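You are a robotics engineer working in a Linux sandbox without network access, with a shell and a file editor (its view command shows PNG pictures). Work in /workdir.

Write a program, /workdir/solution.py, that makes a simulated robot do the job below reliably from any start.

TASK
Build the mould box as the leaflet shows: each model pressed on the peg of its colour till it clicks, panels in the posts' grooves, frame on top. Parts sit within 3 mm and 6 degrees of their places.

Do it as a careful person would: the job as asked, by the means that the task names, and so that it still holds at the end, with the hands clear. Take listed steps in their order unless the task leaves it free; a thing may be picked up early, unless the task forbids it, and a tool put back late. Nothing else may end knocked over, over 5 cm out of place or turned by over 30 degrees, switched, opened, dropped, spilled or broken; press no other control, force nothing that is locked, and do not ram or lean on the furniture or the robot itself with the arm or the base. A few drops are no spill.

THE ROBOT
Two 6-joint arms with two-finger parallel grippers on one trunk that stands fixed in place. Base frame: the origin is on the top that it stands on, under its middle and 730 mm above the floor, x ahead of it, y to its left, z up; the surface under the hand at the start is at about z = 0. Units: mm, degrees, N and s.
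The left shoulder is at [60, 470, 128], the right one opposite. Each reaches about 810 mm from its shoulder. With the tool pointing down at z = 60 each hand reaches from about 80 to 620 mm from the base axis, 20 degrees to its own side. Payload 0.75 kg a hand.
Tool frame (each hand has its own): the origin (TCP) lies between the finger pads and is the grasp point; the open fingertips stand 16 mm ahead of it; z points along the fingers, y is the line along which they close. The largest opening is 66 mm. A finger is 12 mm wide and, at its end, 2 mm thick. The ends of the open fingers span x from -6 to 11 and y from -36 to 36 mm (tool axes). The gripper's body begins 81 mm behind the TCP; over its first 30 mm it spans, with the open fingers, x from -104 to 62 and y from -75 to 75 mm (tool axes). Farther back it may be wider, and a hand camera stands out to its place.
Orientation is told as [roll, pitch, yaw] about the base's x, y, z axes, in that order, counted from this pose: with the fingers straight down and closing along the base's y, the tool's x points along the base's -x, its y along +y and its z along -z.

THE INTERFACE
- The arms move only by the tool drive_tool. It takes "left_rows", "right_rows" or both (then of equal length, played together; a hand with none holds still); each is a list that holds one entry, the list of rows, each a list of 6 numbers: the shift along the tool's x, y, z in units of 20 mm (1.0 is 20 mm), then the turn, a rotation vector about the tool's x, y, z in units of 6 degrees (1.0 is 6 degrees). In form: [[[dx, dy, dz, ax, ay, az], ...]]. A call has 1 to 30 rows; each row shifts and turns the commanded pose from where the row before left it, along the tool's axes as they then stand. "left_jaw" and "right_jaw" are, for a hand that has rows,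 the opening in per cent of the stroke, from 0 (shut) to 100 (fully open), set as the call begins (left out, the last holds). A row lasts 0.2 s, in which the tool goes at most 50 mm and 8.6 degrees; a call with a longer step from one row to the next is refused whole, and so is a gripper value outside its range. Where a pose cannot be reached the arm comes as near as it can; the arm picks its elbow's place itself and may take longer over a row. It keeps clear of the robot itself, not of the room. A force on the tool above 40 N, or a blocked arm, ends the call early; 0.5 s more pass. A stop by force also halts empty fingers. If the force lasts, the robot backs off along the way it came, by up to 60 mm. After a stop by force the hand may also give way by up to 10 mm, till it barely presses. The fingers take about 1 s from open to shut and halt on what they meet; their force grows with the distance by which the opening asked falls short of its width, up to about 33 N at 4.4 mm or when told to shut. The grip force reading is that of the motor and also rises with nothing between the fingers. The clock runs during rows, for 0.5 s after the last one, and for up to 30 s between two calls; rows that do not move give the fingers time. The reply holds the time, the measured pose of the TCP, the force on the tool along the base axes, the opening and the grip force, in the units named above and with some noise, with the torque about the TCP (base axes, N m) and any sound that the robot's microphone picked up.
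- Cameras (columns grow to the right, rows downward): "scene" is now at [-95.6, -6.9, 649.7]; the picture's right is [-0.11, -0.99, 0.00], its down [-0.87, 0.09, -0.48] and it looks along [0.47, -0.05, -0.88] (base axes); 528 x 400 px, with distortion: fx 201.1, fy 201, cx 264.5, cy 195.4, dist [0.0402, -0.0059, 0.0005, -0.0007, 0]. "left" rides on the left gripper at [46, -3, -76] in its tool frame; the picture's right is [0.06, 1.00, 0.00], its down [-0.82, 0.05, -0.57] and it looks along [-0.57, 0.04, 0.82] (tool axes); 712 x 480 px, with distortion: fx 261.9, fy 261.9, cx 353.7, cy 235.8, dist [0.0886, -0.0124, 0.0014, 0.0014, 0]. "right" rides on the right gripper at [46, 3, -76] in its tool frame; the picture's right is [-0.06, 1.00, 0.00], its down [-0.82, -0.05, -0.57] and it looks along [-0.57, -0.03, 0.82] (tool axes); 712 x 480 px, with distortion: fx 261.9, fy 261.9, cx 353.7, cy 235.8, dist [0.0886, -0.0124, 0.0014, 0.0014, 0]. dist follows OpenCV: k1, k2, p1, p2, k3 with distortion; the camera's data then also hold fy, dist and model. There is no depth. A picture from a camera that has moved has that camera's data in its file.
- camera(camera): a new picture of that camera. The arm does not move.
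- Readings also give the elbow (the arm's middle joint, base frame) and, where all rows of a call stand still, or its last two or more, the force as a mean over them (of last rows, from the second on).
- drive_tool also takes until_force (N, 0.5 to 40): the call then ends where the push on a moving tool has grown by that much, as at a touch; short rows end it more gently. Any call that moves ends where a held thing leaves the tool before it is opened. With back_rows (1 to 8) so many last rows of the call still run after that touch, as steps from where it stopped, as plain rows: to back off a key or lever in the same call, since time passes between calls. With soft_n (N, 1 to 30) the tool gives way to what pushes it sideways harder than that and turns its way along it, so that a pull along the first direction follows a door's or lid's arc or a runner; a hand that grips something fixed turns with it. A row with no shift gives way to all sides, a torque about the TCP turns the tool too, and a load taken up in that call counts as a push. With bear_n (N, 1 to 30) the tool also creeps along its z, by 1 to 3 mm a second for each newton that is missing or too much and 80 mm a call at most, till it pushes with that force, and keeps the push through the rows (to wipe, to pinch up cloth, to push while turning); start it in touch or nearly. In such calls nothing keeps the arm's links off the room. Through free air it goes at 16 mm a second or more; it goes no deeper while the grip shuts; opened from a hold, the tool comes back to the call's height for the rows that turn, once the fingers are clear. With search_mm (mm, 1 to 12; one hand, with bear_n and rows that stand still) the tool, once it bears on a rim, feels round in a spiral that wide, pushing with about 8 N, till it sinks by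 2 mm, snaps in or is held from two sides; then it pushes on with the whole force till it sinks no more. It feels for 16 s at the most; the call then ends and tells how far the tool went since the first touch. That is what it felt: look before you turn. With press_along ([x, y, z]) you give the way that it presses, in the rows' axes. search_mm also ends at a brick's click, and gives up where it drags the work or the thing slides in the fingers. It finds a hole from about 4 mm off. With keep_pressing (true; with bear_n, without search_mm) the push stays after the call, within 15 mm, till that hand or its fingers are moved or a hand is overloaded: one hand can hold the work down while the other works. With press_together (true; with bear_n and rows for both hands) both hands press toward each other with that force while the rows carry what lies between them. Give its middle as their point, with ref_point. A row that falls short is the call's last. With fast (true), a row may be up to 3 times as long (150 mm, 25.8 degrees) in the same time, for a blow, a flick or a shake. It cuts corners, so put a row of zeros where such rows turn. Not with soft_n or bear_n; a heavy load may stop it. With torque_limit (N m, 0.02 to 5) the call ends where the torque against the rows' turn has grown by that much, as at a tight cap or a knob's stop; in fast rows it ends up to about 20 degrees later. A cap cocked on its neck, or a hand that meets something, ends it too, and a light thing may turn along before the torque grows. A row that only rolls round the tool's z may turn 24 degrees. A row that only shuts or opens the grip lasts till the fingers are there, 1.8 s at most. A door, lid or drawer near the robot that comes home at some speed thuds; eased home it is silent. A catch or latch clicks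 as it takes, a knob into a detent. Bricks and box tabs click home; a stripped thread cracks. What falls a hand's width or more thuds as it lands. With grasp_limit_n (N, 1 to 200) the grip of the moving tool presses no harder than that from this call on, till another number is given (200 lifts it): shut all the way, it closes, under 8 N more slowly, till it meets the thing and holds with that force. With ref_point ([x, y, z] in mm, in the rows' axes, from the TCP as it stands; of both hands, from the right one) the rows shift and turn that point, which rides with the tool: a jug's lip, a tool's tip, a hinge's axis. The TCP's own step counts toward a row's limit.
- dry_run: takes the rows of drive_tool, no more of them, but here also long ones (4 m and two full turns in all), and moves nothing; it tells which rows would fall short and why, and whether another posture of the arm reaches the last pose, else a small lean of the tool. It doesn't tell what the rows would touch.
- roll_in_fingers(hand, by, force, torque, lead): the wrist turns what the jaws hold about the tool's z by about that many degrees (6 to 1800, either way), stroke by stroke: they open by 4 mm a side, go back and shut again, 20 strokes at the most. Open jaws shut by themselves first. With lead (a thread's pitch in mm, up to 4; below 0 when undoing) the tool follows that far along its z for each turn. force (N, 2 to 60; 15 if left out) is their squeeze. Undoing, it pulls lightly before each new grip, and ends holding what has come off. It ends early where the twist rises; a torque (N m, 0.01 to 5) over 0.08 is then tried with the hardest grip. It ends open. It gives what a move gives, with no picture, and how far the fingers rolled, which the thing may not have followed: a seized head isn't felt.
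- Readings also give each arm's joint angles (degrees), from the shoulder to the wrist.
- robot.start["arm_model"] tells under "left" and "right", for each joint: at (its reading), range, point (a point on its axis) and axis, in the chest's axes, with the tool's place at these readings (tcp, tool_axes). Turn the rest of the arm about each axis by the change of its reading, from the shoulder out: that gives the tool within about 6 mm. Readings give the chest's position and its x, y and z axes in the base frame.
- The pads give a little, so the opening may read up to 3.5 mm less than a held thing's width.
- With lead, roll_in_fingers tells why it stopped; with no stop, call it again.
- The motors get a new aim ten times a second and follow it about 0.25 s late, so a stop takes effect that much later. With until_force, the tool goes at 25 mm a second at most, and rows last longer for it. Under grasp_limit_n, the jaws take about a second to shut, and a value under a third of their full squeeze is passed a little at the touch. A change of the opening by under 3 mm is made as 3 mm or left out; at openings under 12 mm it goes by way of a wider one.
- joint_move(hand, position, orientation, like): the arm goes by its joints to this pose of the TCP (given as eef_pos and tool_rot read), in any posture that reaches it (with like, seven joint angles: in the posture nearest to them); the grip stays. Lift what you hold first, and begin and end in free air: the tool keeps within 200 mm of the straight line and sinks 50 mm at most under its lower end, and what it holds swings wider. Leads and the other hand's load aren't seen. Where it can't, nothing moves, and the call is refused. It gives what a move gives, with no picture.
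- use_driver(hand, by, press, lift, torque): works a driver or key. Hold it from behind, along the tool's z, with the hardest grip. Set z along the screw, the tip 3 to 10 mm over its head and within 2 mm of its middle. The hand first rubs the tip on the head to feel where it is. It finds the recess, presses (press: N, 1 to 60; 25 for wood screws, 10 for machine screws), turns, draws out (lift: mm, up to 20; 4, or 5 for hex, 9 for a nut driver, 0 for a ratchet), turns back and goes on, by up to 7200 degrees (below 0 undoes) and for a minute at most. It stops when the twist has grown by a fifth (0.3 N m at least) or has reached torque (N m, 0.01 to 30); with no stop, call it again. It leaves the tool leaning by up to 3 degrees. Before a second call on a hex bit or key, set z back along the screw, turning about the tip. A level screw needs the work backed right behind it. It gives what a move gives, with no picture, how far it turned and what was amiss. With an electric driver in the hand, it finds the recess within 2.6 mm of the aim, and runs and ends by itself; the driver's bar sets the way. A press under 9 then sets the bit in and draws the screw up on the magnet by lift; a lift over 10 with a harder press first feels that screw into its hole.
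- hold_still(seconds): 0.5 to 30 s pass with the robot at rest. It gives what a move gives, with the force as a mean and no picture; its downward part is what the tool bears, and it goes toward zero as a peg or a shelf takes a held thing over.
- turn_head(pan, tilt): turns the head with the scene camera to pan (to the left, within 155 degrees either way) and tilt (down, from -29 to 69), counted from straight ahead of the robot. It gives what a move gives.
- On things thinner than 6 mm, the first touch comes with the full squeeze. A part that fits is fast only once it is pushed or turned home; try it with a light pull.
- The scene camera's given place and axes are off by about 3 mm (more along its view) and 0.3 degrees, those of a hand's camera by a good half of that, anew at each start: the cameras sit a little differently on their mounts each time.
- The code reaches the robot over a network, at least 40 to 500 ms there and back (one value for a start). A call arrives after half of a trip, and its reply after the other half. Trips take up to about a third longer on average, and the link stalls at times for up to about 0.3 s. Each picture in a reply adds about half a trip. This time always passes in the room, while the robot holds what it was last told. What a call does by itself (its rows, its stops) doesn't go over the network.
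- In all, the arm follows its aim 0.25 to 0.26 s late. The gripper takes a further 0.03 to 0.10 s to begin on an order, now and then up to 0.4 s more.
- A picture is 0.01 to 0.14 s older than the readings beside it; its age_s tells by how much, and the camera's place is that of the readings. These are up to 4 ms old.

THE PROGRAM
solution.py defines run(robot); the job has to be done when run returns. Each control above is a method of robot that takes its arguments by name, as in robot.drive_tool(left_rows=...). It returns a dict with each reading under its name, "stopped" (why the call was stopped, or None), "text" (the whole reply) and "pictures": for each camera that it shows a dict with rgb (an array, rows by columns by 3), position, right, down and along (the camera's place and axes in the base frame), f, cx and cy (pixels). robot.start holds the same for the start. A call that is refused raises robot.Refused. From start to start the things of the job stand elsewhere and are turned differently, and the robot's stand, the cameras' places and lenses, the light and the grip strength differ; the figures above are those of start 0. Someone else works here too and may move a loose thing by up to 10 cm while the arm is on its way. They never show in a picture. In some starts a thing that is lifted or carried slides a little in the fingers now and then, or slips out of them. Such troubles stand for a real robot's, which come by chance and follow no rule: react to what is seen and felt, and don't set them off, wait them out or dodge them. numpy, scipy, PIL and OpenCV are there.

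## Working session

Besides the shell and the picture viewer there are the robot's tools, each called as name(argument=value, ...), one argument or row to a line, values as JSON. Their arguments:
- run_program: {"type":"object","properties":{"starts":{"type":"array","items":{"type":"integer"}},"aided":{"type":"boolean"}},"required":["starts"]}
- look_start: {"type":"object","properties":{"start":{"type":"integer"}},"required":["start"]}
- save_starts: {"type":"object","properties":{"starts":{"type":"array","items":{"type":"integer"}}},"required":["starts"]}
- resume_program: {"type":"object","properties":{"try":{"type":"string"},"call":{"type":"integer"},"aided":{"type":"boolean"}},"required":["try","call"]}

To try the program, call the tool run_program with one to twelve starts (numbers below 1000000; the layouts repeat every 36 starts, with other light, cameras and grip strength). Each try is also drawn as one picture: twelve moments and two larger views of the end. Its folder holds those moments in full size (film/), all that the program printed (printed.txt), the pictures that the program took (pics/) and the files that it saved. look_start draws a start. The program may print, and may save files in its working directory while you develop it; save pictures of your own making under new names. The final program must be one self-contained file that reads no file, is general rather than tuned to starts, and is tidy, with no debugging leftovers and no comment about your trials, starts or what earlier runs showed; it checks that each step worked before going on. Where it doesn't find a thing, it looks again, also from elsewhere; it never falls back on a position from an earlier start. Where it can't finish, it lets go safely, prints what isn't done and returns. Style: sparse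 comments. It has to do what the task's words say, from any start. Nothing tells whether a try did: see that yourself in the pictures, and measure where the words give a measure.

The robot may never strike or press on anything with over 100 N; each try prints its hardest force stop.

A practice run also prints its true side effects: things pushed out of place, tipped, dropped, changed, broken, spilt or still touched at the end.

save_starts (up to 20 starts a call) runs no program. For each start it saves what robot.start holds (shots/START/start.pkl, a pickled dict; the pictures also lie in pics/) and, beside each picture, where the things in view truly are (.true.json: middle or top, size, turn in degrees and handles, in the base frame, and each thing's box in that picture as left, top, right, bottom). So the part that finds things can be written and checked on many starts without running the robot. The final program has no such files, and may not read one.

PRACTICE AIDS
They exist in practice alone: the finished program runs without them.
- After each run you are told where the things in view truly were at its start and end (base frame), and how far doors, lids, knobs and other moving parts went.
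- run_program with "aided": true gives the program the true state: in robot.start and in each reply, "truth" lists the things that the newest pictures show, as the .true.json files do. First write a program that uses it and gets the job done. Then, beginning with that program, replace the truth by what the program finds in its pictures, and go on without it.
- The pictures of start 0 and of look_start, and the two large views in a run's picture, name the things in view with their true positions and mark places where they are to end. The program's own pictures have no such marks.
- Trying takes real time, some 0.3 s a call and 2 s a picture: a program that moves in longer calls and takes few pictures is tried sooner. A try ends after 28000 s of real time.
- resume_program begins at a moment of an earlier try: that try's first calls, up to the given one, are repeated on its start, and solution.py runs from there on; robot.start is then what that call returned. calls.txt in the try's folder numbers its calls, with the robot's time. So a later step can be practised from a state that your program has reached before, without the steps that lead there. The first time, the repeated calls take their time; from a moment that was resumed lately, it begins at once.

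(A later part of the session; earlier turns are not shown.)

```bash
cd /workdir && cat src/f_*.py src/g_*.py
```

```text
# ---------------------------------------------------------------- the arms

PLAY = np.array([0.09, 1.08, 0.39, 0.11, 0.08, 0.07])  # degrees that a joint trails its command
SCATTER = np.array([0.07, 0.2, 0.16, 0.15, 0.13, 0.2])  # how far it ends from where it is sent
# degrees that a joint sags, per metre of lever of the elbow, the wrist, the TCP and a point beside it
SAG = np.array([[0, 0, 0, 0], [0.37, 1.83, 0.8, 0], [0, 1.46, 0.17, 0], [0, 0, 2.7, -0.7], [0, 0, 1.66, -0.43], [0, 0, 1.58, -1.58]])
STIFFNESS = np.array([43, 290, 230, 78, 37, 10])  # N m per radian
ROW = np.array([20, 20, 20, 6, 6, 6])


class Dropped(Trouble):
    """The part is no longer between the fingers."""


class Unreachable(Trouble):
    """The arm can't take a posture, which plans shun from then on."""

    def __init__(self, arm, q):
        super().__init__(f"the {arm.side} arm can't get there")
        arm.shunned.append(q)


def eased(count):
    t = np.linspace(0, 1, count + 1)[1:]
    return 0.35 * t + 0.65 * t * t * (3 - 2 * t)


class Arm:
    """One arm. Its joints read with offsets and trail their commands; q and T are its true posture and tool pose."""

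    def __init__(self, robot, side):
        self.robot, self.side, self.sign = robot, side, 1 if side == "right" else -1
        self.offsets, self.bias, self.play = np.zeros(6), np.zeros(6), PLAY.copy()
        self.doubt = np.array([np.diag([0.004 + 0.03 * p * p, 0.02 * p * p]) for p in PLAY])
        self.held, self.opening, self.parked, self.calibrated = None, 66, False, False
        self.clicked, self.shunned = False, []
        self.take(robot.start)
        facing = (inv(self.T) @ camera_pose(robot.start["pictures"][side]))[:3, :3]
        self.mount = self.nominal_mount = pose(facing, (46.5, 2.8 * self.sign, -76))
        self.anchor()

    @property
    def q(self):
        return self.reading + self.offsets

    @property
    def T(self):
        return forward(self.sign, self.q)

    def take(self, reply):
        """Merges the told pose and the told joint angles into one reading."""
        R = Rotation.from_euler("xyz", reply[self.side + "_tool_rot"], degrees=True).as_matrix()
        self.told = pose(R, reply[self.side + "_eef_pos"]) @ DOWN
        q = np.delete(reply[self.side + "_joint angles"], 2)
        J, weight = jacobian(self.sign, q, self.told[:3, 3]), np.repeat([0.15, 0.2], 3)
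        miss = change(forward(self.sign, q), self.told)
        self.reading = q + np.linalg.solve(J.T @ (J * weight[:, None]) + np.eye(6), J.T @ (weight * miss))
        self.force = np.array(reply.get(self.side + "_mean force", reply[self.side + "_force"]))
        self.width = reply[self.side + "_grip_width"]
        self.clicked |= any(sound in str(reply.get("heard")) for sound in ("snap", "click"))

    def anchor(self):
        """Sets the robot's command to where the tool is, so that it is known."""
        self.command = inverse(self.sign, self.told)
        turned = Rotation.from_matrix((self.told @ DOWN)[:3, :3]).as_euler("xyz", degrees=True)
        self.take(self.robot.joint_move(hand=self.side, position=self.told[:3, 3].tolist(), orientation=turned.tolist()))

    def drive(self, commands, opening=None):
        rows, at = [], forward(self.sign, self.command)
        for command in commands:
            step = untwist(inv(at) @ forward(self.sign, command))
            count = int(max(norm(step[:3]) / 48, norm(step[3:]) / 8.4)) + 1
            for between in np.linspace(self.command, command, count + 1)[1:]:
                rows.append((untwist(inv(at) @ forward(self.sign, between)) / ROW).round(7).tolist())
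                at = forward(self.sign, between)
            self.command = command
        self.opening = self.opening if opening is None else opening
        jaw = {} if opening is None else {self.side + "_jaw": float(opening / 0.66)}
        for first in range(0, len(rows), 30):
            reply = self.robot.drive_tool(**{self.side + "_rows": [rows[first:first + 30]]}, **jaw)
            self.take(reply)
            jaw = {}
            trace(self, reply, len(rows))  # DBG
            if reply["stopped"]:
                self.command = inverse(self.sign, self.told)
            elif "out of reach" in reply["text"]:
                self.anchor()
                raise Unreachable(self, commands[-1] + self.offsets)
            if self.held and self.width < 0.4 * self.held.gripped:
                raise Dropped(f"the {self.held.kind.name} slipped out of the fingers")
            if reply["stopped"]:
                raise Trouble(f"the {self.side} arm was stopped: {reply['stopped']}")

    def holding(self, q):
        """The command that keeps a posture, in the middle of each joint's play."""
        _, _, elbow, _, wrist, tool = links(self.sign, q)
        levers = [np.degrees(jacobian(self.sign, q, T[:3, 3])[2]) / 1000 for T in (elbow, wrist, tool, tool @ shift(100))]
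        return q - self.offsets + self.bias + (SAG.T * levers).sum(0)

    def send(self, postures, opening=None, free=True, bend=0.0):
        """Passes through the postures with each joint led by its play, and takes the lead back at the end."""
        commands, way, steps = [], np.zeros(6), np.diff([self.q, *postures], axis=0)
        if within_limits(np.array(postures)).min() < min(within_limits(self.q), -6) - 0.5:
            raise Unreachable(self, postures[-1])
        for posture, step in zip(postures, steps):
            way = np.where(abs(step) > 2e-3, np.sign(step), way)
            commands.append(self.holding(posture) + way * self.play + bend)
        last = commands[-1]
        self.drive(commands + [last, last, last - way * self.play], opening)
        lags(self, last - self.reading, way, steps, free, posture)  # DBG
        if free:
            self.learn(posture - self.q, way, steps)

    def learn(self, short, way, steps):
        """Corrects each joint's sag and play by how far it fell short."""
        gone = abs(steps.sum(0))
        for j in np.flatnonzero(way):
            doubt = self.doubt[j] + np.diag([1, 0.25]) * (0.1 + PLAY[j]) ** 2 * (0.002 + min(norm(gone), 60) / 3000)
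            H = np.array([1, way[j]])
            gain = doubt @ H / (H @ doubt @ H + (0.08 + SCATTER[j]) ** 2 + (0.06 * steps[-1, j]) ** 2)
            self.doubt[j] = doubt - np.outer(gain, H @ doubt)
            self.bias[j], self.play[j] = np.array([self.bias[j], self.play[j]]) + gain * np.clip(short[j], -0.6, 0.6)
        self.play = np.clip(self.play, 0.3 * PLAY, 2 * PLAY)

    def jaws(self, opening):
        self.drive([self.command], opening)

    def follow(self, legs, opening=None):
        """Goes along each leg (postures), slowing at the corners."""
        postures = []
        for leg in legs:
            leg = np.vstack([np.linspace(a, b, 12, endpoint=False) for a, b in zip(leg, leg[1:])] + [leg[-1]])
            T = forward(self.sign, leg)
            turns = Rotation.from_matrix(T[1:, :3, :3] @ T[:-1, :3, :3].transpose(0, 2, 1)).magnitude()
            effort = np.maximum(norm(np.diff(T[:, :3, 3], axis=0), axis=1) / 30, np.degrees(turns) / 6.2)
            effort = np.r_[0, np.cumsum(np.maximum(effort, abs(np.diff(leg, axis=0)).max(1) / 7))]
            if effort[-1] > 0.05:
                postures += list(np.array([np.interp(eased(int(effort[-1]) + 2) * effort[-1], effort, joint) for joint in leg.T]).T)
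        self.send(postures or [self.q], opening)

    def bend(self, point, force):
        """How far each joint's spring has to be wound for a point of the tool to exert the force."""
        return np.degrees(np.degrees(force @ jacobian(self.sign, self.q, apply(self.T, point))[:3]) / 1000 / STIFFNESS)

    def glide(self, goals, point, pace=7, free=True, push=(0, 0, 0)):
        """Takes a point of the tool in straight lines through the places that the goals give it."""
        at, postures = shift(*point), []
        stops = [T @ at for T in [self.T, *goals]]
        for start, end in zip(stops, stops[1:]):
            whole = change(start, end)
            shares = eased(int(max(norm(whole[:3]) / pace, norm(whole[3:]) / 3)) + 1)
            postures += [inverse(self.sign, nudge(start, whole * t) @ inv(at)) for t in shares]
        self.send(postures, free=free, bend=self.bend(point, np.array(push)))

    def settle(self, goal, point, weight, tolerance):
        """Brings a point of the tool close to where the goal has it, sparing joints whose help isn't worth their play.

        weight: what a millimetre along, and a degree round, each of the world's axes counts for."""
        at, weight = shift(*point), np.array(weight)
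        for _ in range(4):
            miss = change(self.T @ at, goal @ at) * weight
            if norm(miss) < tolerance:
                break
            if norm(miss) > 5:
                self.glide([goal], point)
                continue
            J, options = jacobian(self.sign, self.q, apply(self.T, point)) * weight[:, None], []
            for used in itertools.product((1, 0), repeat=6):
                A = J * used
                step, risk = np.linalg.solve(A.T @ A + 1e-3 * np.eye(6), A.T @ miss), SCATTER * norm(A, axis=0)
                options.append((norm(miss - A @ step) ** 2 + risk @ risk + 0.02 * step @ step, step))
            step = min(options, key=lambda option: option[0])[1]
            if not step.any():
                break
            self.send([self.q + step])

    def bear(self, point, force):
        self.glide([shift(z=-0.5) @ self.T], point, free=False, push=(0, 0, -force))

    def relax(self):
        self.send([self.q], free=False)


def calibration(arm, sightings, marks):
    """Joint offsets, the camera's seat and the marks' places that best explain what the hand's camera saw."""

    def unpack(x):
        places = {mark: nudge(T, np.r_[d[:3], 0, 0, d[3]]) for (mark, T), d in zip(marks.items(), x[12:].reshape(-1, 4))}
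        return x[:6], arm.nominal_mount @ twist(x[6:12]), places

    def misses(x):
        offsets, mount, places = unpack(x)
        return np.concatenate([weight @ change(forward(arm.sign, reading + offsets) @ mount @ seen, places[mark])
                               for mark, reading, seen, weight in sightings] + [x / spread])

    spread = np.r_[2, 2, 2, 3, 3, 4, 1.5, 1.5, 2.2, 0.3, 0.3, 0.3, np.tile([4, 4, 0.4, 1.5], len(marks))]
    solved = least_squares(misses, np.zeros(len(spread)), x_scale=spread, loss="soft_l1", f_scale=2, max_nfev=40)
    return *unpack(solved.x), norm(solved.fun[:6 * len(sightings)].reshape(-1, 6), axis=1)


# ---------------------------------------------------------------- knowing where things are

AREA = (-50, 570, -500, 455)
SURE, FAIR = 0.55, 0.42  # shares of a shape's edges that a picture has to show
RESTING = (15, 15, 1.2, 0.6, 0.6, 15)
UNCALIBRATED = (20, 20, 15, 4, 4, 6)
OWN_BULK = [corners_of(piece) for piece in PLINTHS + MAST]


class Lost(Trouble):
    """A thing isn't where it was last seen."""


class Thing:
    """A thing on the table, or on its holder: the base, the slotted block or an arm."""

    def __init__(self, kind, T, holder=None):
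        self.kind, self.seat, self.studied, self.gripped = kind, None, False, 0.0
        self.put(T, holder)

    def put(self, T, holder=None):
        self.holder, self.local = holder, T if holder is None else inv(holder.T) @ T

    @property
    def T(self):
        return self.local if self.holder is None else self.holder.T @ self.local

    @property
    def middle(self):
        return apply(self.T, self.kind.shape.middle)


def aligned(kind, T, like):
    """Of the poses that look the same as T, the one nearest to like."""
    poses = T @ (kind.same if len(kind.shape.lines) else rz(np.arange(360)))
    return poses[np.einsum("kij,ij,i->k", poses[:, :3, :3], like[:3, :3], [1, 1, 20]).argmax()]


class Table:
    """The things on the table, as far as the cameras have shown them."""

    def __init__(self, robot):
        self.robot, self.things, self.phantoms = robot, [], []
        self.whites = {name: white_of(picture) for name, picture in robot.start["pictures"].items()}
        self.arms = [Arm(robot, "right"), Arm(robot, "left")]

    def of_kind(self, kind):
        return [thing for thing in self.things if thing.kind is kind]

    @property
    def base(self):
        return self.of_kind(BASE)[0]

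    def assembly(self, thing):
        """The shape of the thing with all that sits on it, and those things."""
        riders = [other for other in self.things if other.holder is thing]
        if not riders:
            return thing.kind.shape, [thing]
        return Group([(thing.kind.shape, np.eye(4))] + [(other.kind.shape, other.local) for other in riders]), [thing] + riders

    def picture(self, camera):
        return self.robot.camera(camera=camera)["pictures"][camera]

    def furnish(self, view, arms):
        view.blockers = [(arm, finger_shape(arm.width), arm.T) for arm in arms]
        view.blockers += [(thing, thing.kind.shape, thing.T) for thing in self.things]
        return view

    def overview(self):
        picture = self.picture("scene")
        return self.furnish(View(picture, camera_pose(picture), self.whites["scene"]), self.arms)

    def look(self, arm):
        picture = self.picture(arm.side)
        return self.furnish(View(picture, arm.T @ arm.mount, self.whites[arm.side]), [arm])

    def covered(self, view, but):
        """What of the picture is taken up by the robot and by other known things."""
        hulls = [apply(T, hull) for owner, shape, T in view.blockers if owner not in but for hull in shape.hulls]
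        balls = []
        for arm in self.arms:
            balls += [*np.c_[arm_balls(arm.sign, arm.q)], *np.c_[apply(arm.T, BODY[:, :3]), BODY[:, 3]]]
        ahead = [ball for ball in balls if (ball[:3] - view.T[:3, 3]) @ view.T[:3, 2] > 2.5 * ball[3] + 40]
        return view.cover(hulls + OWN_BULK, ahead)

    def candidates(self, view, kind, but, area=AREA):
        return view.spots(*kind.patch, area, self.covered(view, but))

    def locate(self, view, thing, place, rests, slack=RESTING):
        """The best fit of the thing lying about that place, turned any way."""
        shape, but = self.assembly(thing)
        size = norm(thing.kind.shape.high[:2]) if thing.kind in (BASE, RACK, FRAME, LONG, SHORT) else 18
        step = np.clip(170 * view.scale(np.r_[place, 20]) / size, 4, 12)
        poses = [shift(*place) @ rz(a) @ rest for rest in rests for a in np.arange(0, 360, step)]
        found = track(view, shape, poses, 6 + 0.3 * thing.kind.patch[1], slack, but)
        twins = [about(apply(found.T, shape.middle), rz(a)) @ found.T for a in (90, 180, 270)]
        found = best_of([found] + [track(view, shape, [T], 3, slack, but) for T in twins if found.length])
        if thing.kind is BASE:
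            red, yellow = (view.tint(c, apply(found.T, [(x, y, 2) for x in (-38, 38) for y in (-6, 6)])) for c in ("red", "yellow"))
            if (red - yellow) @ [1, 1, -1, -1] < 0:
                found.T = found.T @ rz(180)
        return found

    def seek(self, view, thing, span=9, slack=RESTING):
        """The thing in a hand's picture: where it was, or else anywhere near."""
        (shape, but), kind, found = self.assembly(thing), thing.kind, Fit(thing.T)
        if thing.studied:
            poses = [about(thing.middle, rz(a)) @ thing.T for a in (0, -3, 3, -6, 6)]
            found = track(view, shape, poses, span, slack, but)
        x, y, _ = thing.middle
        for rests in (kind.rests[:1], kind.rests[1:]):
            if found.share < SURE and rests and thing.holder is None:
                area = max(x - 140, AREA[0]), min(x + 140, AREA[1]), max(y - 140, AREA[2]), min(y + 140, AREA[3])
                places = [place for score, place in self.candidates(view, kind, but, area)[:3] if score > 0.06]
                if kind is POST:
                    others = [other.middle[:2] for other in self.of_kind(POST) if other is not thing]
                    places = [place for place in places if all(norm(place - other) > 20 for other in others)]
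                    places = sorted(places, key=lambda place: norm(place - (x, y)))[:2]
                found = best_of([found] + [self.locate(view, thing, place, rests, slack) for place in places])
        show(view, kind.name, shape, found, but)  # DBG
        if found.share < FAIR:
            raise Lost(f"the {kind.name} isn't where it was")
        found.T = aligned(kind, found.T, thing.T)
        return found

    def sight(self, view, thing):
        """Brings the thing's pose up to date; tells how far off that was."""
        holder, before = thing.holder, thing.T
        if holder:
            self.sight(view, holder)
            before = thing.T
            found = fit([view], thing.kind.shape, before, (1.5, 1.5, 0.7, 1, 1, 1), [thing])
            show(view, thing.kind.name, thing.kind.shape, found, [thing])  # DBG
            thing.put(found.T if found.share > FAIR else before, holder)
        else:
            thing.put(self.seek(view, thing).T)
        thing.studied = True
        return change(before, thing.T)

    def survey_large(self, view, kind):
        known = self.of_kind(kind)
        if known and known[0].holder:
            return
        thing = known[0] if known else Thing(kind, shift(x=-900))
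        if not known:
            self.things += [thing] + [Thing(panel, thing.T @ T, thing) for panel, T in SLOTS if kind is RACK]
        shape, but = self.assembly(thing)
        if kind is LEAFLET:
            found = track(view, shape, [shift(480, -40) @ rz(a) for a in range(-9, 10, 3)], 180, RESTING, self.things)
        else:
            places = [place for _, place in self.candidates(view, kind, but)[:3]]
            found = best_of(self.locate(view, thing, place, kind.rests) for place in places)
        show(view, kind.name, shape, found, but)  # DBG
        if found.share < 0.3:
            if not known:
                self.things = [other for other in self.things if other not in but]
        elif not known or norm(change(thing.T, aligned(kind, found.T, thing.T))) > 9:
            thing.put(levelled(found.T, kind.rests[0][2, 3]))
            thing.studied = True

    def survey_small(self, view, kind):
        loose = [thing for thing in self.of_kind(kind) if thing.holder is None]
        wanted = len(kind.seats) - len(self.of_kind(kind)) + len(loose)
        places = [place for score, place in self.candidates(view, kind, loose)
                  if score > 0.03 and all(norm(place - other) > 15 for other in self.phantoms)][:wanted]
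        note("spots", kind.name, [(round(float(s), 2), p) for s, p in self.candidates(view, kind, loose)[:wanted + 2]])  # DBG
        for thing in loose:
            near = [place for place in places if norm(place - thing.middle[:2]) < 16]
            if near:
                places = [place for place in places if place is not near[0]]
            else:
                self.things.remove(thing)
        self.things += [Thing(kind, shift(*place) @ kind.rests[0]) for place in places]

    def survey(self):
        view = self.overview()
        for kind in (LEAFLET, BASE, RACK, FRAME):
            self.survey_large(self.furnish(view, self.arms), kind)
        for kind in MODELS + [POST, LONG, SHORT]:
            self.survey_small(self.furnish(view, self.arms), kind)
        check(self)  # DBG

    def bulk(self, but=None):
        pieces = [piece for thing in self.things if thing is not but for piece in moved(thing.T, thing.kind.bulk)]
        if not self.of_kind(LEAFLET):
            pieces += [box(-100, 600, -500, 500, 0, 80)] + moved(shift(435) @ ry(26.5), [box(0, 200, -300, 400, 0, 310)])
        return MAST + SURROUNDINGS + pieces

    def space(self, arm, but=None):
        parked = box(190, 410, 385 * arm.sign, 555 * arm.sign, 200, 480)
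        return Space(arm.sign, self.bulk(but or arm.held) + [parked], arm.shunned)

    def free_spots(self, thing):
        """Places to set the thing down on the way, with a penalty for each."""
        kind, random = thing.kind, np.random.default_rng(len(self.phantoms))
        cells = np.array([(x, y, 20.0) for x in range(90, 480, 40) for y in range(-320, 330, 40)])
        gaps = Bulk(self.bulk(thing) + PLINTHS).gap(cells[:, None], norm(kind.shape.high[None, :2], axis=1))
        rests = [rz(a) @ kind.rests[0] for a in range(0, 360 // min(len(kind.same), 2) if kind not in MODELS else 360, 45)]
        aim = (thing.middle[:2] + self.base.middle[:2]) / 2
        spots = [(norm(cell[:2] - aim) / 300 + (40 - gap) / 30 + 0.3 * random.random(), shift(*cell[:2]) @ rest)
                 for cell, gap in zip(cells, gaps) if gap > 22 for rest in rests + [np.eye(4)] * (kind in MODELS)]
        return sorted(spots, key=lambda spot: spot[0])[:150]
```

```bash
cd /workdir && cat src/h_*.py
```

```text
# ---------------------------------------------------------------- looking, taking and carrying

EVEN = (1, 1, 1, 0.5, 0.5, 0.5)
PADS = (PAD_MIDDLE, 0, 8)


class Bench(Table):
    def travel(self, arm, goal, opening=None):
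        space, load = self.space(arm), None
        widest = max(arm.opening, opening or 0)
        if arm.held:
            points = np.vstack([arm.held.kind.shape.lines[:, :3], arm.held.kind.shape.corners])
            points = apply(arm.held.local, points[::len(points) // 60 + 1])
            load, widest = np.c_[points, np.full(len(points), 2.0)], arm.held.gripped
        up, over = space.above(arm.T, widest, load), space.above(goal, widest, load)
        route = space.route(inverse(arm.sign, up), inverse(arm.sign, over), widest, load)
        arm.parked = False
        if opening is not None and opening > arm.opening:
            arm.follow([line(arm.sign, arm.T, up)])
            arm.follow([route, line(arm.sign, over, goal)], opening)
        else:
            arm.follow([line(arm.sign, arm.T, up), route, line(arm.sign, over, goal)], opening)

    def park(self, arm):
        if not arm.parked:
            self.travel(arm, shift(300, -470 * arm.sign, 220) @ DOWN)
            arm.parked = True

    def use(self, sign):
        arm, other = sorted(self.arms, key=lambda arm: arm.sign != sign)
        self.park(other)
        return arm

    def look_round(self, tries=3):
        """Surveys the table with the arms out of the way, from other head angles too if something is missing."""
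        for arm in self.arms:
            self.park(arm)
        for pan, tilt in [(0, 60), (-14, 52), (14, 67)][:tries]:
            self.robot.turn_head(pan=pan, tilt=tilt)
            self.survey()
            if all(len(self.of_kind(kind)) >= max(len(kind.seats), 1) for kind in [BASE, RACK, FRAME, POST] + MODELS):
                break

    def calibrate(self, arm, marks):
        """Learns the arm's joint offsets and its camera's seat from views of things whose shapes are known."""
        self.use(arm.sign)
        places, sightings, taken, space = {mark: mark.T for mark in marks}, [], [], self.space(arm)
        options = {mark: [option for distance in (115, 165) for option in
                          zip(*space.viewpoints(mark.middle, distance, (0, 18, 34, 48), 35))] for mark in marks}
        for mark in [marks[i] for i in (0, 0, 1, 1, 1, 0, 0, 0, 1, 1)]:
            if not options[mark]:
                continue

            def worth(option):
                T, q = option
                novelty = min([norm((q - other) * [0.7, 1, 1, 0.8, 1, 0.45]) for other in taken], default=T[2, 3] / 2)
                return min(novelty, 110) - 0.12 * abs(q - arm.q).max() - 1.1 * max(0, angle_between(T[:3, 2], (0, 0, -1)) - 20)

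            T, q = max(options[mark], key=worth)
            taken.append(q)
            self.travel(arm, T, 66)
            view = self.look(arm)
            try:
                found = self.seek(view, mark, 40 if len(sightings) < 2 else 20, UNCALIBRATED)
            except Lost:
                continue
            weight = inv(np.linalg.cholesky(found.spread + np.diag(np.repeat([0.3, 0.1], 3) ** 2)))
            sightings.append((mark, arm.reading, inv(view.T) @ found.T, weight))
            arm.offsets, arm.mount, solved, misses = calibration(arm, sightings, places)
            note("calibration", arm.side, mark.kind.name, arm.offsets, untwist(inv(arm.nominal_mount) @ arm.mount), misses, [T[:3, 3] for T in solved.values()])  # DBG
            for thing, T in solved.items():
                thing.put(T)
            if len(sightings) >= 7:
                break
        if len(sightings) < 5 or np.sort(misses)[-2] > 4:
            raise Lost(f"the {arm.side} arm's views don't agree")
        arm.calibrated = True

    def view_of(self, thing, shun, distance=75, arms=None):
        """Brings a hand's camera to look at the thing, from another side than the postures in shun."""
        options = []
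        for arm in arms or self.arms:
            target = thing.middle
            for T, q in zip(*self.space(arm).viewpoints(target, distance + thing.kind.shape.radius, (0, 18, 34, 48))):
                cost = angle_between(T[:3, 2], (0, 0, -1)) / 14 + abs(q[5]) / 120 + abs(q - arm.q).max() / 200 + arm.parked
                cost += norm(target[:2] - (60, -470 * arm.sign)) / 150 + max(0, 1 - within_limits(q) / 15)
                options.append((cost + sum(4 * (norm(q - other) < 70) for other in shun), arm, T, q))
        if not options:
            raise Lost(f"no hand can get a view of the {thing.kind.name}")
        _, arm, T, q = min(options, key=lambda option: option[0])
        shun.append(q)
        self.travel(self.use(arm.sign), T, 66)
        return self.look(arm)

    def study(self, thing):
        shun = []
        for _ in range(2):
            try:
                return self.sight(self.view_of(thing, shun), thing)
            except Lost as trouble:
                failure = trouble
        self.phantoms.append(thing.middle[:2])
        self.things.remove(thing)
        raise failure

    def plan(self, thing):
        kind, arm, spots = thing.kind, thing.holder, self.free_spots(thing)
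        seats = {i: self.base.T @ T for i, T in enumerate(kind.seats) if all(other.seat != i for other in self.of_kind(kind))}
        present = [thing.grip.altered(T=inv(thing.local))] if arm in self.arms else []
        for grips in (kind.grips, kind.makeshifts):
            planner = Planner(kind, [self.space(each, thing) for each in self.arms], grips + present)
            source = planner.holding(arm.sign, thing.T) if present else planner.table(thing.T, 40)
            carry = planner.plan(thing.T, source, seats, spots)
            note("plan", kind.name, carry.cost, carry.sign, carry.seat, carry.goal[:3, 3], "lean", angle_between((thing.T @ carry.hold)[:3, 2], (0, 0, -1)), angle_between((carry.goal @ carry.hold)[:3, 2], (0, 0, -1)))  # DBG
            if np.isfinite(carry.cost):
                return carry
        raise Trouble(f"no way to bring the {kind.name} to its place")

    def pick(self, thing, carry):
        arm, before, kind = self.use(carry.sign), thing.T, thing.kind
        self.travel(arm, before @ carry.hold @ BACKED, carry.grip.opening)
        view = self.look(arm)
        if norm(self.sight(view, thing)[:3]) < 5 and kind in MODELS:
            thing.put(fit([view], kind.shape, thing.T, (1, 1, 0.8, 0.6, 0.6, 2), [thing], before).T, thing.holder)
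        goal = thing.T @ carry.hold
        off = change(before @ carry.hold, goal)
        if norm(off[:3]) > 12 or norm(off[3:]) > 12:
            raise Trouble(f"the {kind.name} has moved")
        arm.glide([goal @ shift(z=-7)], PADS, pace=10)
        arm.settle(goal, PADS, EVEN, 0.9)
        arm.jaws(0)
        note("gripped", arm.width, carry.grip.width, untwist(inv(goal) @ arm.T))  # DBG
        if abs(arm.width + 1.2 - carry.grip.width) > 3.5:
            arm.jaws(carry.grip.opening)
            thing.studied = thing.holder is not None
            raise Trouble(f"the fingers missed the {kind.name}")
        slid = untwist(inv(arm.T) @ goal) * [1, 0, 1, 0, 1, 0]
        thing.holder, thing.local, thing.gripped, thing.grip = arm, twist(slid) @ inv(carry.hold), arm.width, carry.grip
        arm.held, thing.taken, thing.seat = thing, thing.local, None
        arm.glide([shift(z=24) @ arm.T], PADS, pace=6)
        return arm

    def check_hold(self, view, arm):
        """Measures how the part sits in the fingers; tells by how many degrees it has swung."""
        thing, own = arm.held, view.in_hand(arm.T)
        slack = (0.5, 1, 0.5, 1, 0.5, 1) if thing.kind in (LONG, SHORT) else (1.5, 1, 1, 1, 2, 1)
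        found, slid = refit_held(own, thing.kind.shape, thing.local, thing.taken, slack, [thing])
        swung = untwist(found.T @ inv(thing.local))[4]
        show(own, "held " + thing.kind.name, thing.kind.shape, found, [thing], apply(found.T, thing.kind.shape.middle) - apply(thing.local, thing.kind.shape.middle), untwist(found.T @ inv(thing.local))[3:], "SLID" * slid)  # DBG
        if found.share > 0.2:
            thing.local, thing.taken = found.T, found.T if slid else thing.taken
        self.furnish(view, [arm])
        return swung

    def lead(self, arm, poses, **how):
        """Takes the held part through the poses."""
        local = arm.held.local
        arm.glide([T @ inv(local) for T in poses], local[:3, 3], **how)

    def bring(self, arm, T, tolerance=1.0):
        local = arm.held.local
        arm.settle(T @ inv(local), local[:3, 3], arm.held.kind.weight, tolerance)

    def let_go(self, arm, T, holder=None):
        thing, arm.held = arm.held, None
        thing.put(T, holder)
        arm.relax()
        arm.jaws(thing.grip.opening)
        arm.glide([shift(z=34) @ arm.T], PADS, pace=9)

    def set_down(self, arm, goal):
        thing = arm.held
        self.travel(arm, shift(z=22) @ goal @ inv(thing.local))
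        self.check_hold(self.look(arm), arm)
        self.bring(arm, shift(z=5) @ goal)
        self.lead(arm, [shift(z=-3) @ goal], pace=2.5, free=False)
        note("set down", change(goal, thing.T), arm.force)  # DBG
        self.let_go(arm, goal)
        self.sight(self.look(arm), thing)
```

```bash
cd /workdir && cat src/i_*.py; cat dev/tail.py dev/build.py
```

```text
# ---------------------------------------------------------------- the job

def on_corner(corner, inset, z, tilt):
    """A post leaning over one corner of its foot, with that corner so far inside the socket's."""
    across = np.array([*corner, 0.0])
    return shift(*(11.5 - inset) * across[:2], z) @ twist(np.r_[0, 0, 0, np.cross((0, 0, tilt), across) / norm(across)]) @ shift(*-11 * across)


def on_end(half, beyond, y, z, drop):
    """A panel with its end at half lower by drop than the other, and so far beyond its place."""
    return shift(half + np.sign(half) * beyond, y, z) @ ry(np.degrees(np.arcsin(drop / 2 / half))) @ shift(-half)


class Job(Bench):
    def see_base(self, view):
        """The base's pose as this picture has it, which also takes up what the calibration leaves."""
        base, slack = self.base, (4, 4, 1.5, 0.5, 0.5, 1.5)
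        shape, but = self.assembly(base)
        found = best_of([fit([view], shape, base.T, slack, but), track(view, shape, [base.T], 8, slack, but)])
        show(view, "base", shape, found, but, change(base.T, found.T))  # DBG
        if found.share < FAIR:
            raise Lost("the base isn't where it was")
        base.put(levelled(found.T, BASE_TOP))
        return found.T

    def see_seat(self, arm, place):
        view = self.look(arm)
        self.check_hold(view, arm)
        return self.see_base(view) @ place

    def handiest(self, arm, options, poses_of):
        """The options that the arm can carry out, the easiest first."""
        space, thing = self.space(arm), arm.held
        costs = [space.rate(np.array(poses_of(option)) @ inv(thing.local), thing.grip.width, 0).max() for option in options]
        note("handiest", np.array(costs))  # DBG
        return [options[i] for i in np.argsort(costs) if np.isfinite(costs[i])]

    def enter_straight(self, arm, seat, attempt):
        """Straight down, then round the place in light touches, till the tips of pegs or pins lead the part in."""
        thing, entry = arm.held, arm.held.kind.entry
        aims = [shift(*rz(137.5 * k)[:2, 0] * 0.5 * k ** 0.5) @ seat for k in range(attempt, attempt + 9, 2)]
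        self.bring(arm, shift(z=entry + 4) @ aims[0], 0.9)
        note("hover", change(seat, arm.held.T))  # DBG
        for aim in aims:
            self.lead(arm, [shift(z=min(change(seat, thing.T)[2], entry) - 4.5) @ aim], pace=2.5, free=False)
            note("touch", change(seat, aim)[:2], change(seat, thing.T), arm.force)  # DBG
            if change(seat, thing.T)[2] < entry - 3:
                return self.lead(arm, [shift(*change(seat, thing.T)[:2], -1) @ seat], pace=2.5, free=False)

    def enter_socket(self, arm, seat, attempt):
        """A post dips one corner into the socket, slides into the socket's corner and rights itself there."""
        corners = self.handiest(arm, list(rectangle(1, 1)), lambda corner: [seat @ on_corner(corner, 0, 4, 10)])
        if not corners or attempt > 3:
            return self.enter_straight(arm, seat, attempt - 4 * bool(corners))
        corner = corners[attempt % min(len(corners), 2)]
        push = seat[:3, :2] @ corner * 0.6
        self.bring(arm, seat @ on_corner(corner, 2.2, SOCKET + 4, 10), 1.2)
        note("hover", corner, change(seat @ on_corner(corner, 2.2, SOCKET + 4, 10), arm.held.T))  # DBG
        self.lead(arm, [seat @ on_corner(corner, 2.2, SOCKET - 7.5, 10)], pace=3, free=False)
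        note("dipped", apply(inv(seat) @ arm.held.T, [*11 * corner, 0]) * [*corner, 1], arm.force)  # DBG
        self.lead(arm, [seat @ on_corner(corner, -1, 0.5, 9), seat @ on_corner(corner, -0.5, -1, 2)], pace=1.5, free=False, push=push)
        note("cornered", apply(inv(seat) @ arm.held.T, [*11 * corner, 0]) * [*corner, 1], arm.force)  # DBG
        self.lead(arm, [shift(z=-2) @ seat], pace=2, free=False)

    def enter_grooves(self, arm, seat, attempt):
        """A panel finds each groove from the side, where the posts give way, before it goes down."""
        thing = arm.held
        halves = [thing.kind.shape.high[0], thing.kind.shape.low[0]]
        halves = self.handiest(arm, halves, lambda half: [seat @ on_end(half, 0, 0, 45, 21)]) or halves
        half = halves[attempt % len(halves)]
        self.lead(arm, [seat @ on_end(half, -9, 0, 62, 21)])
        self.bring(arm, seat @ on_end(half, -9, 0, 45, 21), 1.2)
        note("hover", half, change(seat @ on_end(half, -9, 0, 45, 21), thing.T))  # DBG
        sweep = [(-2.5, 0, 45, 21), (-2, 2.5, 45, 21), (-1, -2.5, 45, 21), (1, 0, 45, 21), (6.5, 0, 46, 10), (7, 0, 45, 0)]
        self.lead(arm, [seat @ on_end(half, *step) for step in sweep], pace=2.5, free=False)
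        note("levelled", change(seat, thing.T), arm.force)  # DBG
        sweep = [(1, 0, 45, 0), (0.5, 2.5, 45, 0), (0, -2.5, 44, 0), (0, 0, 43, 0), (0, 0, 33, 0)]
        self.lead(arm, [seat @ on_end(half, *step) for step in sweep], pace=2.5, free=False)
        note("centred", change(seat, thing.T), arm.force)  # DBG
        if abs(self.check_hold(self.look(arm), arm)) < 4:
            self.lead(arm, [shift(z=-2) @ seat], pace=5, free=False)

    def press_home(self, arm, seat):
        thing = arm.held
        for force in (5, 10, 15, 20, 25) if thing.kind in MODELS else (4,):
            if arm.clicked or thing.kind not in MODELS and change(seat, thing.T)[2] < 1.2:
                break
            arm.bear(thing.local[:3, 3], force)
            note("bear", force, change(seat, thing.T), arm.force, arm.clicked)  # DBG

    def insert(self, arm, index):
        thing = arm.held
        kind, place = thing.kind, thing.kind.seats[index]
        enter = {POST: self.enter_socket, LONG: self.enter_grooves, SHORT: self.enter_grooves}.get(kind, self.enter_straight)
        self.travel(arm, shift(z=kind.entry + 20) @ self.base.T @ place @ inv(thing.local))
        for attempt in range(7):
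            checkpoint(self, kind)  # DBG
            seat = self.see_seat(arm, place)
            if not self.handiest(arm, [seat], lambda T: [T]):
                raise Trouble(f"the {kind.name} sits badly in the fingers")
            arm.clicked = False
            enter(arm, seat, attempt)
            note("entered", attempt, change(seat, thing.T), arm.force, arm.clicked)  # DBG
            if change(seat, thing.T)[2] < min(kind.entry - 2, 6) and not arm.clicked:
                self.press_home(arm, seat)
            if arm.clicked or change(seat, thing.T)[2] < 2.8:
                break
            self.lead(arm, [shift(z=kind.entry + 18 - change(seat, thing.T)[2]) @ thing.T], free=False)
        else:
            raise Trouble(f"the {kind.name} won't go into its place")
        thing.seat = index
        self.let_go(arm, self.base.T @ place, self.base)
        view = self.look(arm)
        seat = self.see_base(view) @ place
        found = fit([view], kind.shape, seat, (2, 2, 3, 3, 3, 3), [thing])
        show(view, "seated " + kind.name, kind.shape, found, [thing], change(seat, found.T))  # DBG

    def deliver(self, arm, carry):
        thing = arm.held
        if carry.seat is None:
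            return self.set_down(arm, carry.goal)
        seat = self.base.T @ thing.kind.seats[carry.seat]
        thing.local, thing.taken = (T @ inv(carry.goal) @ seat for T in (thing.local, thing.taken))
        self.insert(arm, carry.seat)

    def advance(self, kind):
        """Takes one part of this kind a step nearer to its seat."""
        waiting = [thing for thing in self.of_kind(kind) if thing.seat is None]
        if not waiting:
            raise Lost(f"no {kind.name} is in sight")
        thing = max(waiting, key=lambda thing: (thing.holder in self.arms, thing.studied and not thing.holder, abs(thing.middle[1])))
        if thing.holder in self.arms:
            return self.deliver(thing.holder, self.plan(thing))
        if not thing.studied and not thing.holder:
            self.study(thing)
        carry = self.plan(thing)
        self.deliver(self.pick(thing, carry), carry)

    def seated(self, kind):
        return sum(thing.seat is not None for thing in self.of_kind(kind))

    def prepare(self):
        self.look_round()
        for arm, kind in zip(self.arms, (FRAME, RACK)):
            for _ in range(3):
                if not arm.calibrated:
                    try:
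                        self.calibrate(arm, [self.base, self.of_kind(kind)[0]][::arm.sign])
                    except Lost as trouble:
                        print(trouble)
                        self.look_round()

    def build(self):
        if not resumed(self):  # DBG
          self.prepare()
        for kind in MODELS + [POST, LONG, SHORT, FRAME]:
            if kind.name.split()[0] in str(SKIP):  # DBG
                continue  # DBG
            for _ in range(6 + 3 * len(kind.seats)):
                if self.seated(kind) == len(kind.seats):
                    break
                checkpoint(self, kind)  # DBG
                try:
                    self.advance(kind)
                except Trouble as trouble:
                    print(trouble)
                    failed(self, trouble)  # DBG
                    if isinstance(trouble, Dropped):
                        for arm in self.arms:
                            if arm.held:
                                self.things.remove(arm.held)
                                arm.held = None
                    if isinstance(trouble, (Lost, Dropped)):
                        self.look_round()
        for arm in self.arms:
            self.park(arm)


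def run(robot):
    Job(robot).build()


# ======== development only
import os as _os, threading as _th, pickle as _pk, time as _tm, traceback as _tb
np.set_printoptions(precision=2, suppress=True, linewidth=200)
_S = dict(t=0.0, n=0, pic=0, truth=None, fails=0, log=None, shown=0)


def _fmt(a):
    if isinstance(a, float):
        return f"{a:.2f}"
    if isinstance(a, (list, tuple)):
        return "[" + ", ".join(map(_fmt, a)) + "]"
    return str(a)


def note(*a):
    if _S["log"] is None:
        _S["log"] = open("log.txt", "w")
    _S["log"].write(f"{_S['n']:4d} {_S['t']:6.1f} " + " ".join(map(_fmt, a)) + "\n")
    _S["log"].flush()


def trace(arm, reply, n):
    extra = [l for l in reply["text"].split("\n") if not any(l.startswith(k) for k in ("time", "left_", "right_", "left joints", "right joints", "chest", "head"))]
    note("   .", arm.side[0], n, arm.T[:3, 3].round(1), "F", arm.force, "w", arm.width, reply["stopped"] or "", *extra)


def lags(arm, lag, way, steps, free, posture):
    _pk.dump((arm.sign, _S["n"], arm.reading, lag, way, steps.sum(0), steps[-1], free, posture - arm.q, arm.bias.copy(), arm.play.copy(), arm.force), _S.setdefault("lags", None) or _S.__setitem__("lags", open("lags.pkl", "wb")) or _S["lags"])
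    _S["lags"].flush()
    note("   . short", posture - arm.q, "way", way.astype(int), "cart", change(arm.T, forward(arm.sign, posture)))


def show(view, name, shape, found, but, *more):
    _S["shown"] += 1
    note("fit", _S["shown"], name, found.share, round(found.length), found.T[:3, 3], *more)
    uv = view.edges(shape, found.T, but)[1] if found.length else np.zeros((0, 2))
    _pk.dump((_S["n"], _S["cam"], name, found.share, uv), open(f"fit{_S['shown']:03d}.pkl", "wb"))


def check(job):
    names = {"base": "mould base", "post": "corner post", "frame": "tie frame", "long panel": "long side panel", "short panel": "short side panel", "leaflet": "mould box leaflet"}
    out = []
    for thing in job.things:
        true = [t for t in _S["truth"] or [] if t["name"] in (names.get(thing.kind.name, thing.kind.name), "model " + thing.kind.name)]
        d = min([norm(np.array(t["centre"][:2]) - thing.middle[:2]) for t in true], default=-1)
        out.append(f"{thing.kind.name}{thing.middle.round()}{heading(thing.T[:3, 0]):.0f}:{d:.0f}")
    note("world", *out)


class _Stop(Exception):
    pass


_KINDS = {k.name: k for k in MODELS + [BASE, POST, FRAME, LEAFLET, LONG, SHORT, RACK]}


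class _Saver(_pk.Pickler):
    def persistent_id(self, o):
        if isinstance(o, Kind):
            return "kind:" + o.name
        if isinstance(o, _Spy):
            return "robot"
        if isinstance(o, type) and o in (Job, Arm, Thing, Grip):
            return "class:" + o.__name__

    def reducer_override(self, o):
        if isinstance(o, (Job, Arm, Thing, Grip)):
            return object.__new__, (type(o),), o.__dict__
        return NotImplemented


def _load(robot):
    class Loader(_pk.Unpickler):
        def persistent_load(self, key):
            return robot if key == "robot" else _KINDS[key[5:]] if key.startswith("kind") else globals()[key[6:]]
    path, n = RESUME.split(":")
    _S["n"] = int(n)
    job = Loader(open(f"/workdir/runs/{path}/state{n}.pkl", "rb")).load()
    job.robot = robot
    return job


def resumed(job):
    return RESUME is not None


def checkpoint(job, kind):
    note("==", kind.name)
    with open(f"state{_S['n']}.pkl", "wb") as f:
        _Saver(f).dump(job)
    if kind.name == STOP_AT:
        raise _Stop


def failed(job, trouble):
    note("!! TROUBLE", type(trouble).__name__, trouble)
    _S["fails"] += 1
    if _S["fails"] >= MAX_FAILS:
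        raise _Stop


class _Spy:
    def __init__(self, robot):
        self.robot, self.start, self.Refused = robot, robot.start, robot.Refused
        self.file = open("replies.pkl", "wb")
        _pk.dump(dict(robot.start), self.file)

    def __getattr__(self, name):
        def call(**k):
            reply = getattr(self.robot, name)(**k)
            _S["n"] += 1
            _S["t"] = reply.get("time", _S["t"])
            if name == "camera":
                _S["cam"] = k["camera"]
                _S["truth"] = reply.get("truth")
            light = dict(reply)
            light["pictures"] = {c: {**p, "rgb": None} for c, p in reply.get("pictures", {}).items()}
            _pk.dump((name, k, light), self.file)
            self.file.flush()
            return reply
        return call


_run = run


def run(robot):
    def bite():
        print("WATCHDOG", flush=True)
        _os._exit(3)
    timer = _th.Timer(WATCHDOG, bite)
    timer.daemon = True
    timer.start()
    began = _tm.time()
    try:
        _load(_Spy(robot)).build() if RESUME else _run(_Spy(robot))
    except _Stop:
        print("stopped early")
    except Exception:
        note(_tb.format_exc())
        print(_tb.format_exc()[-700:])
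    print("calls", _S["n"], "sim", _S["t"], "real", round(_tm.time() - began), "cpu", round(_tm.process_time()))
import sys,glob
# build.py final | build.py KEY=VALUE ...
text=''.join(open(f).read().rstrip('\n')+'\n\n\n' for f in sorted(glob.glob('/workdir/src/*.py'))).rstrip('\n')+'\n'
if sys.argv[1:]==['final']:
    text=''.join(l for l in text.splitlines(True) if not l.rstrip().endswith('# DBG')).replace('          self.prepare()','        self.prepare()')
else:
    o=dict(RESUME='None',SKIP='None',STOP_AT='None',MAX_FAILS='6',WATCHDOG='2400'); o.update(a.split('=') for a in sys.argv[1:])
    text+=open('/workdir/dev/tail.py').read()+''.join(f'{k} = {v if v.isdigit() or v=="None" else repr(v)}\n' for k,v in o.items())
open('/workdir/solution.py','w').write(text); compile(text,'solution.py','exec'); print(len(text.splitlines()),'lines')
```

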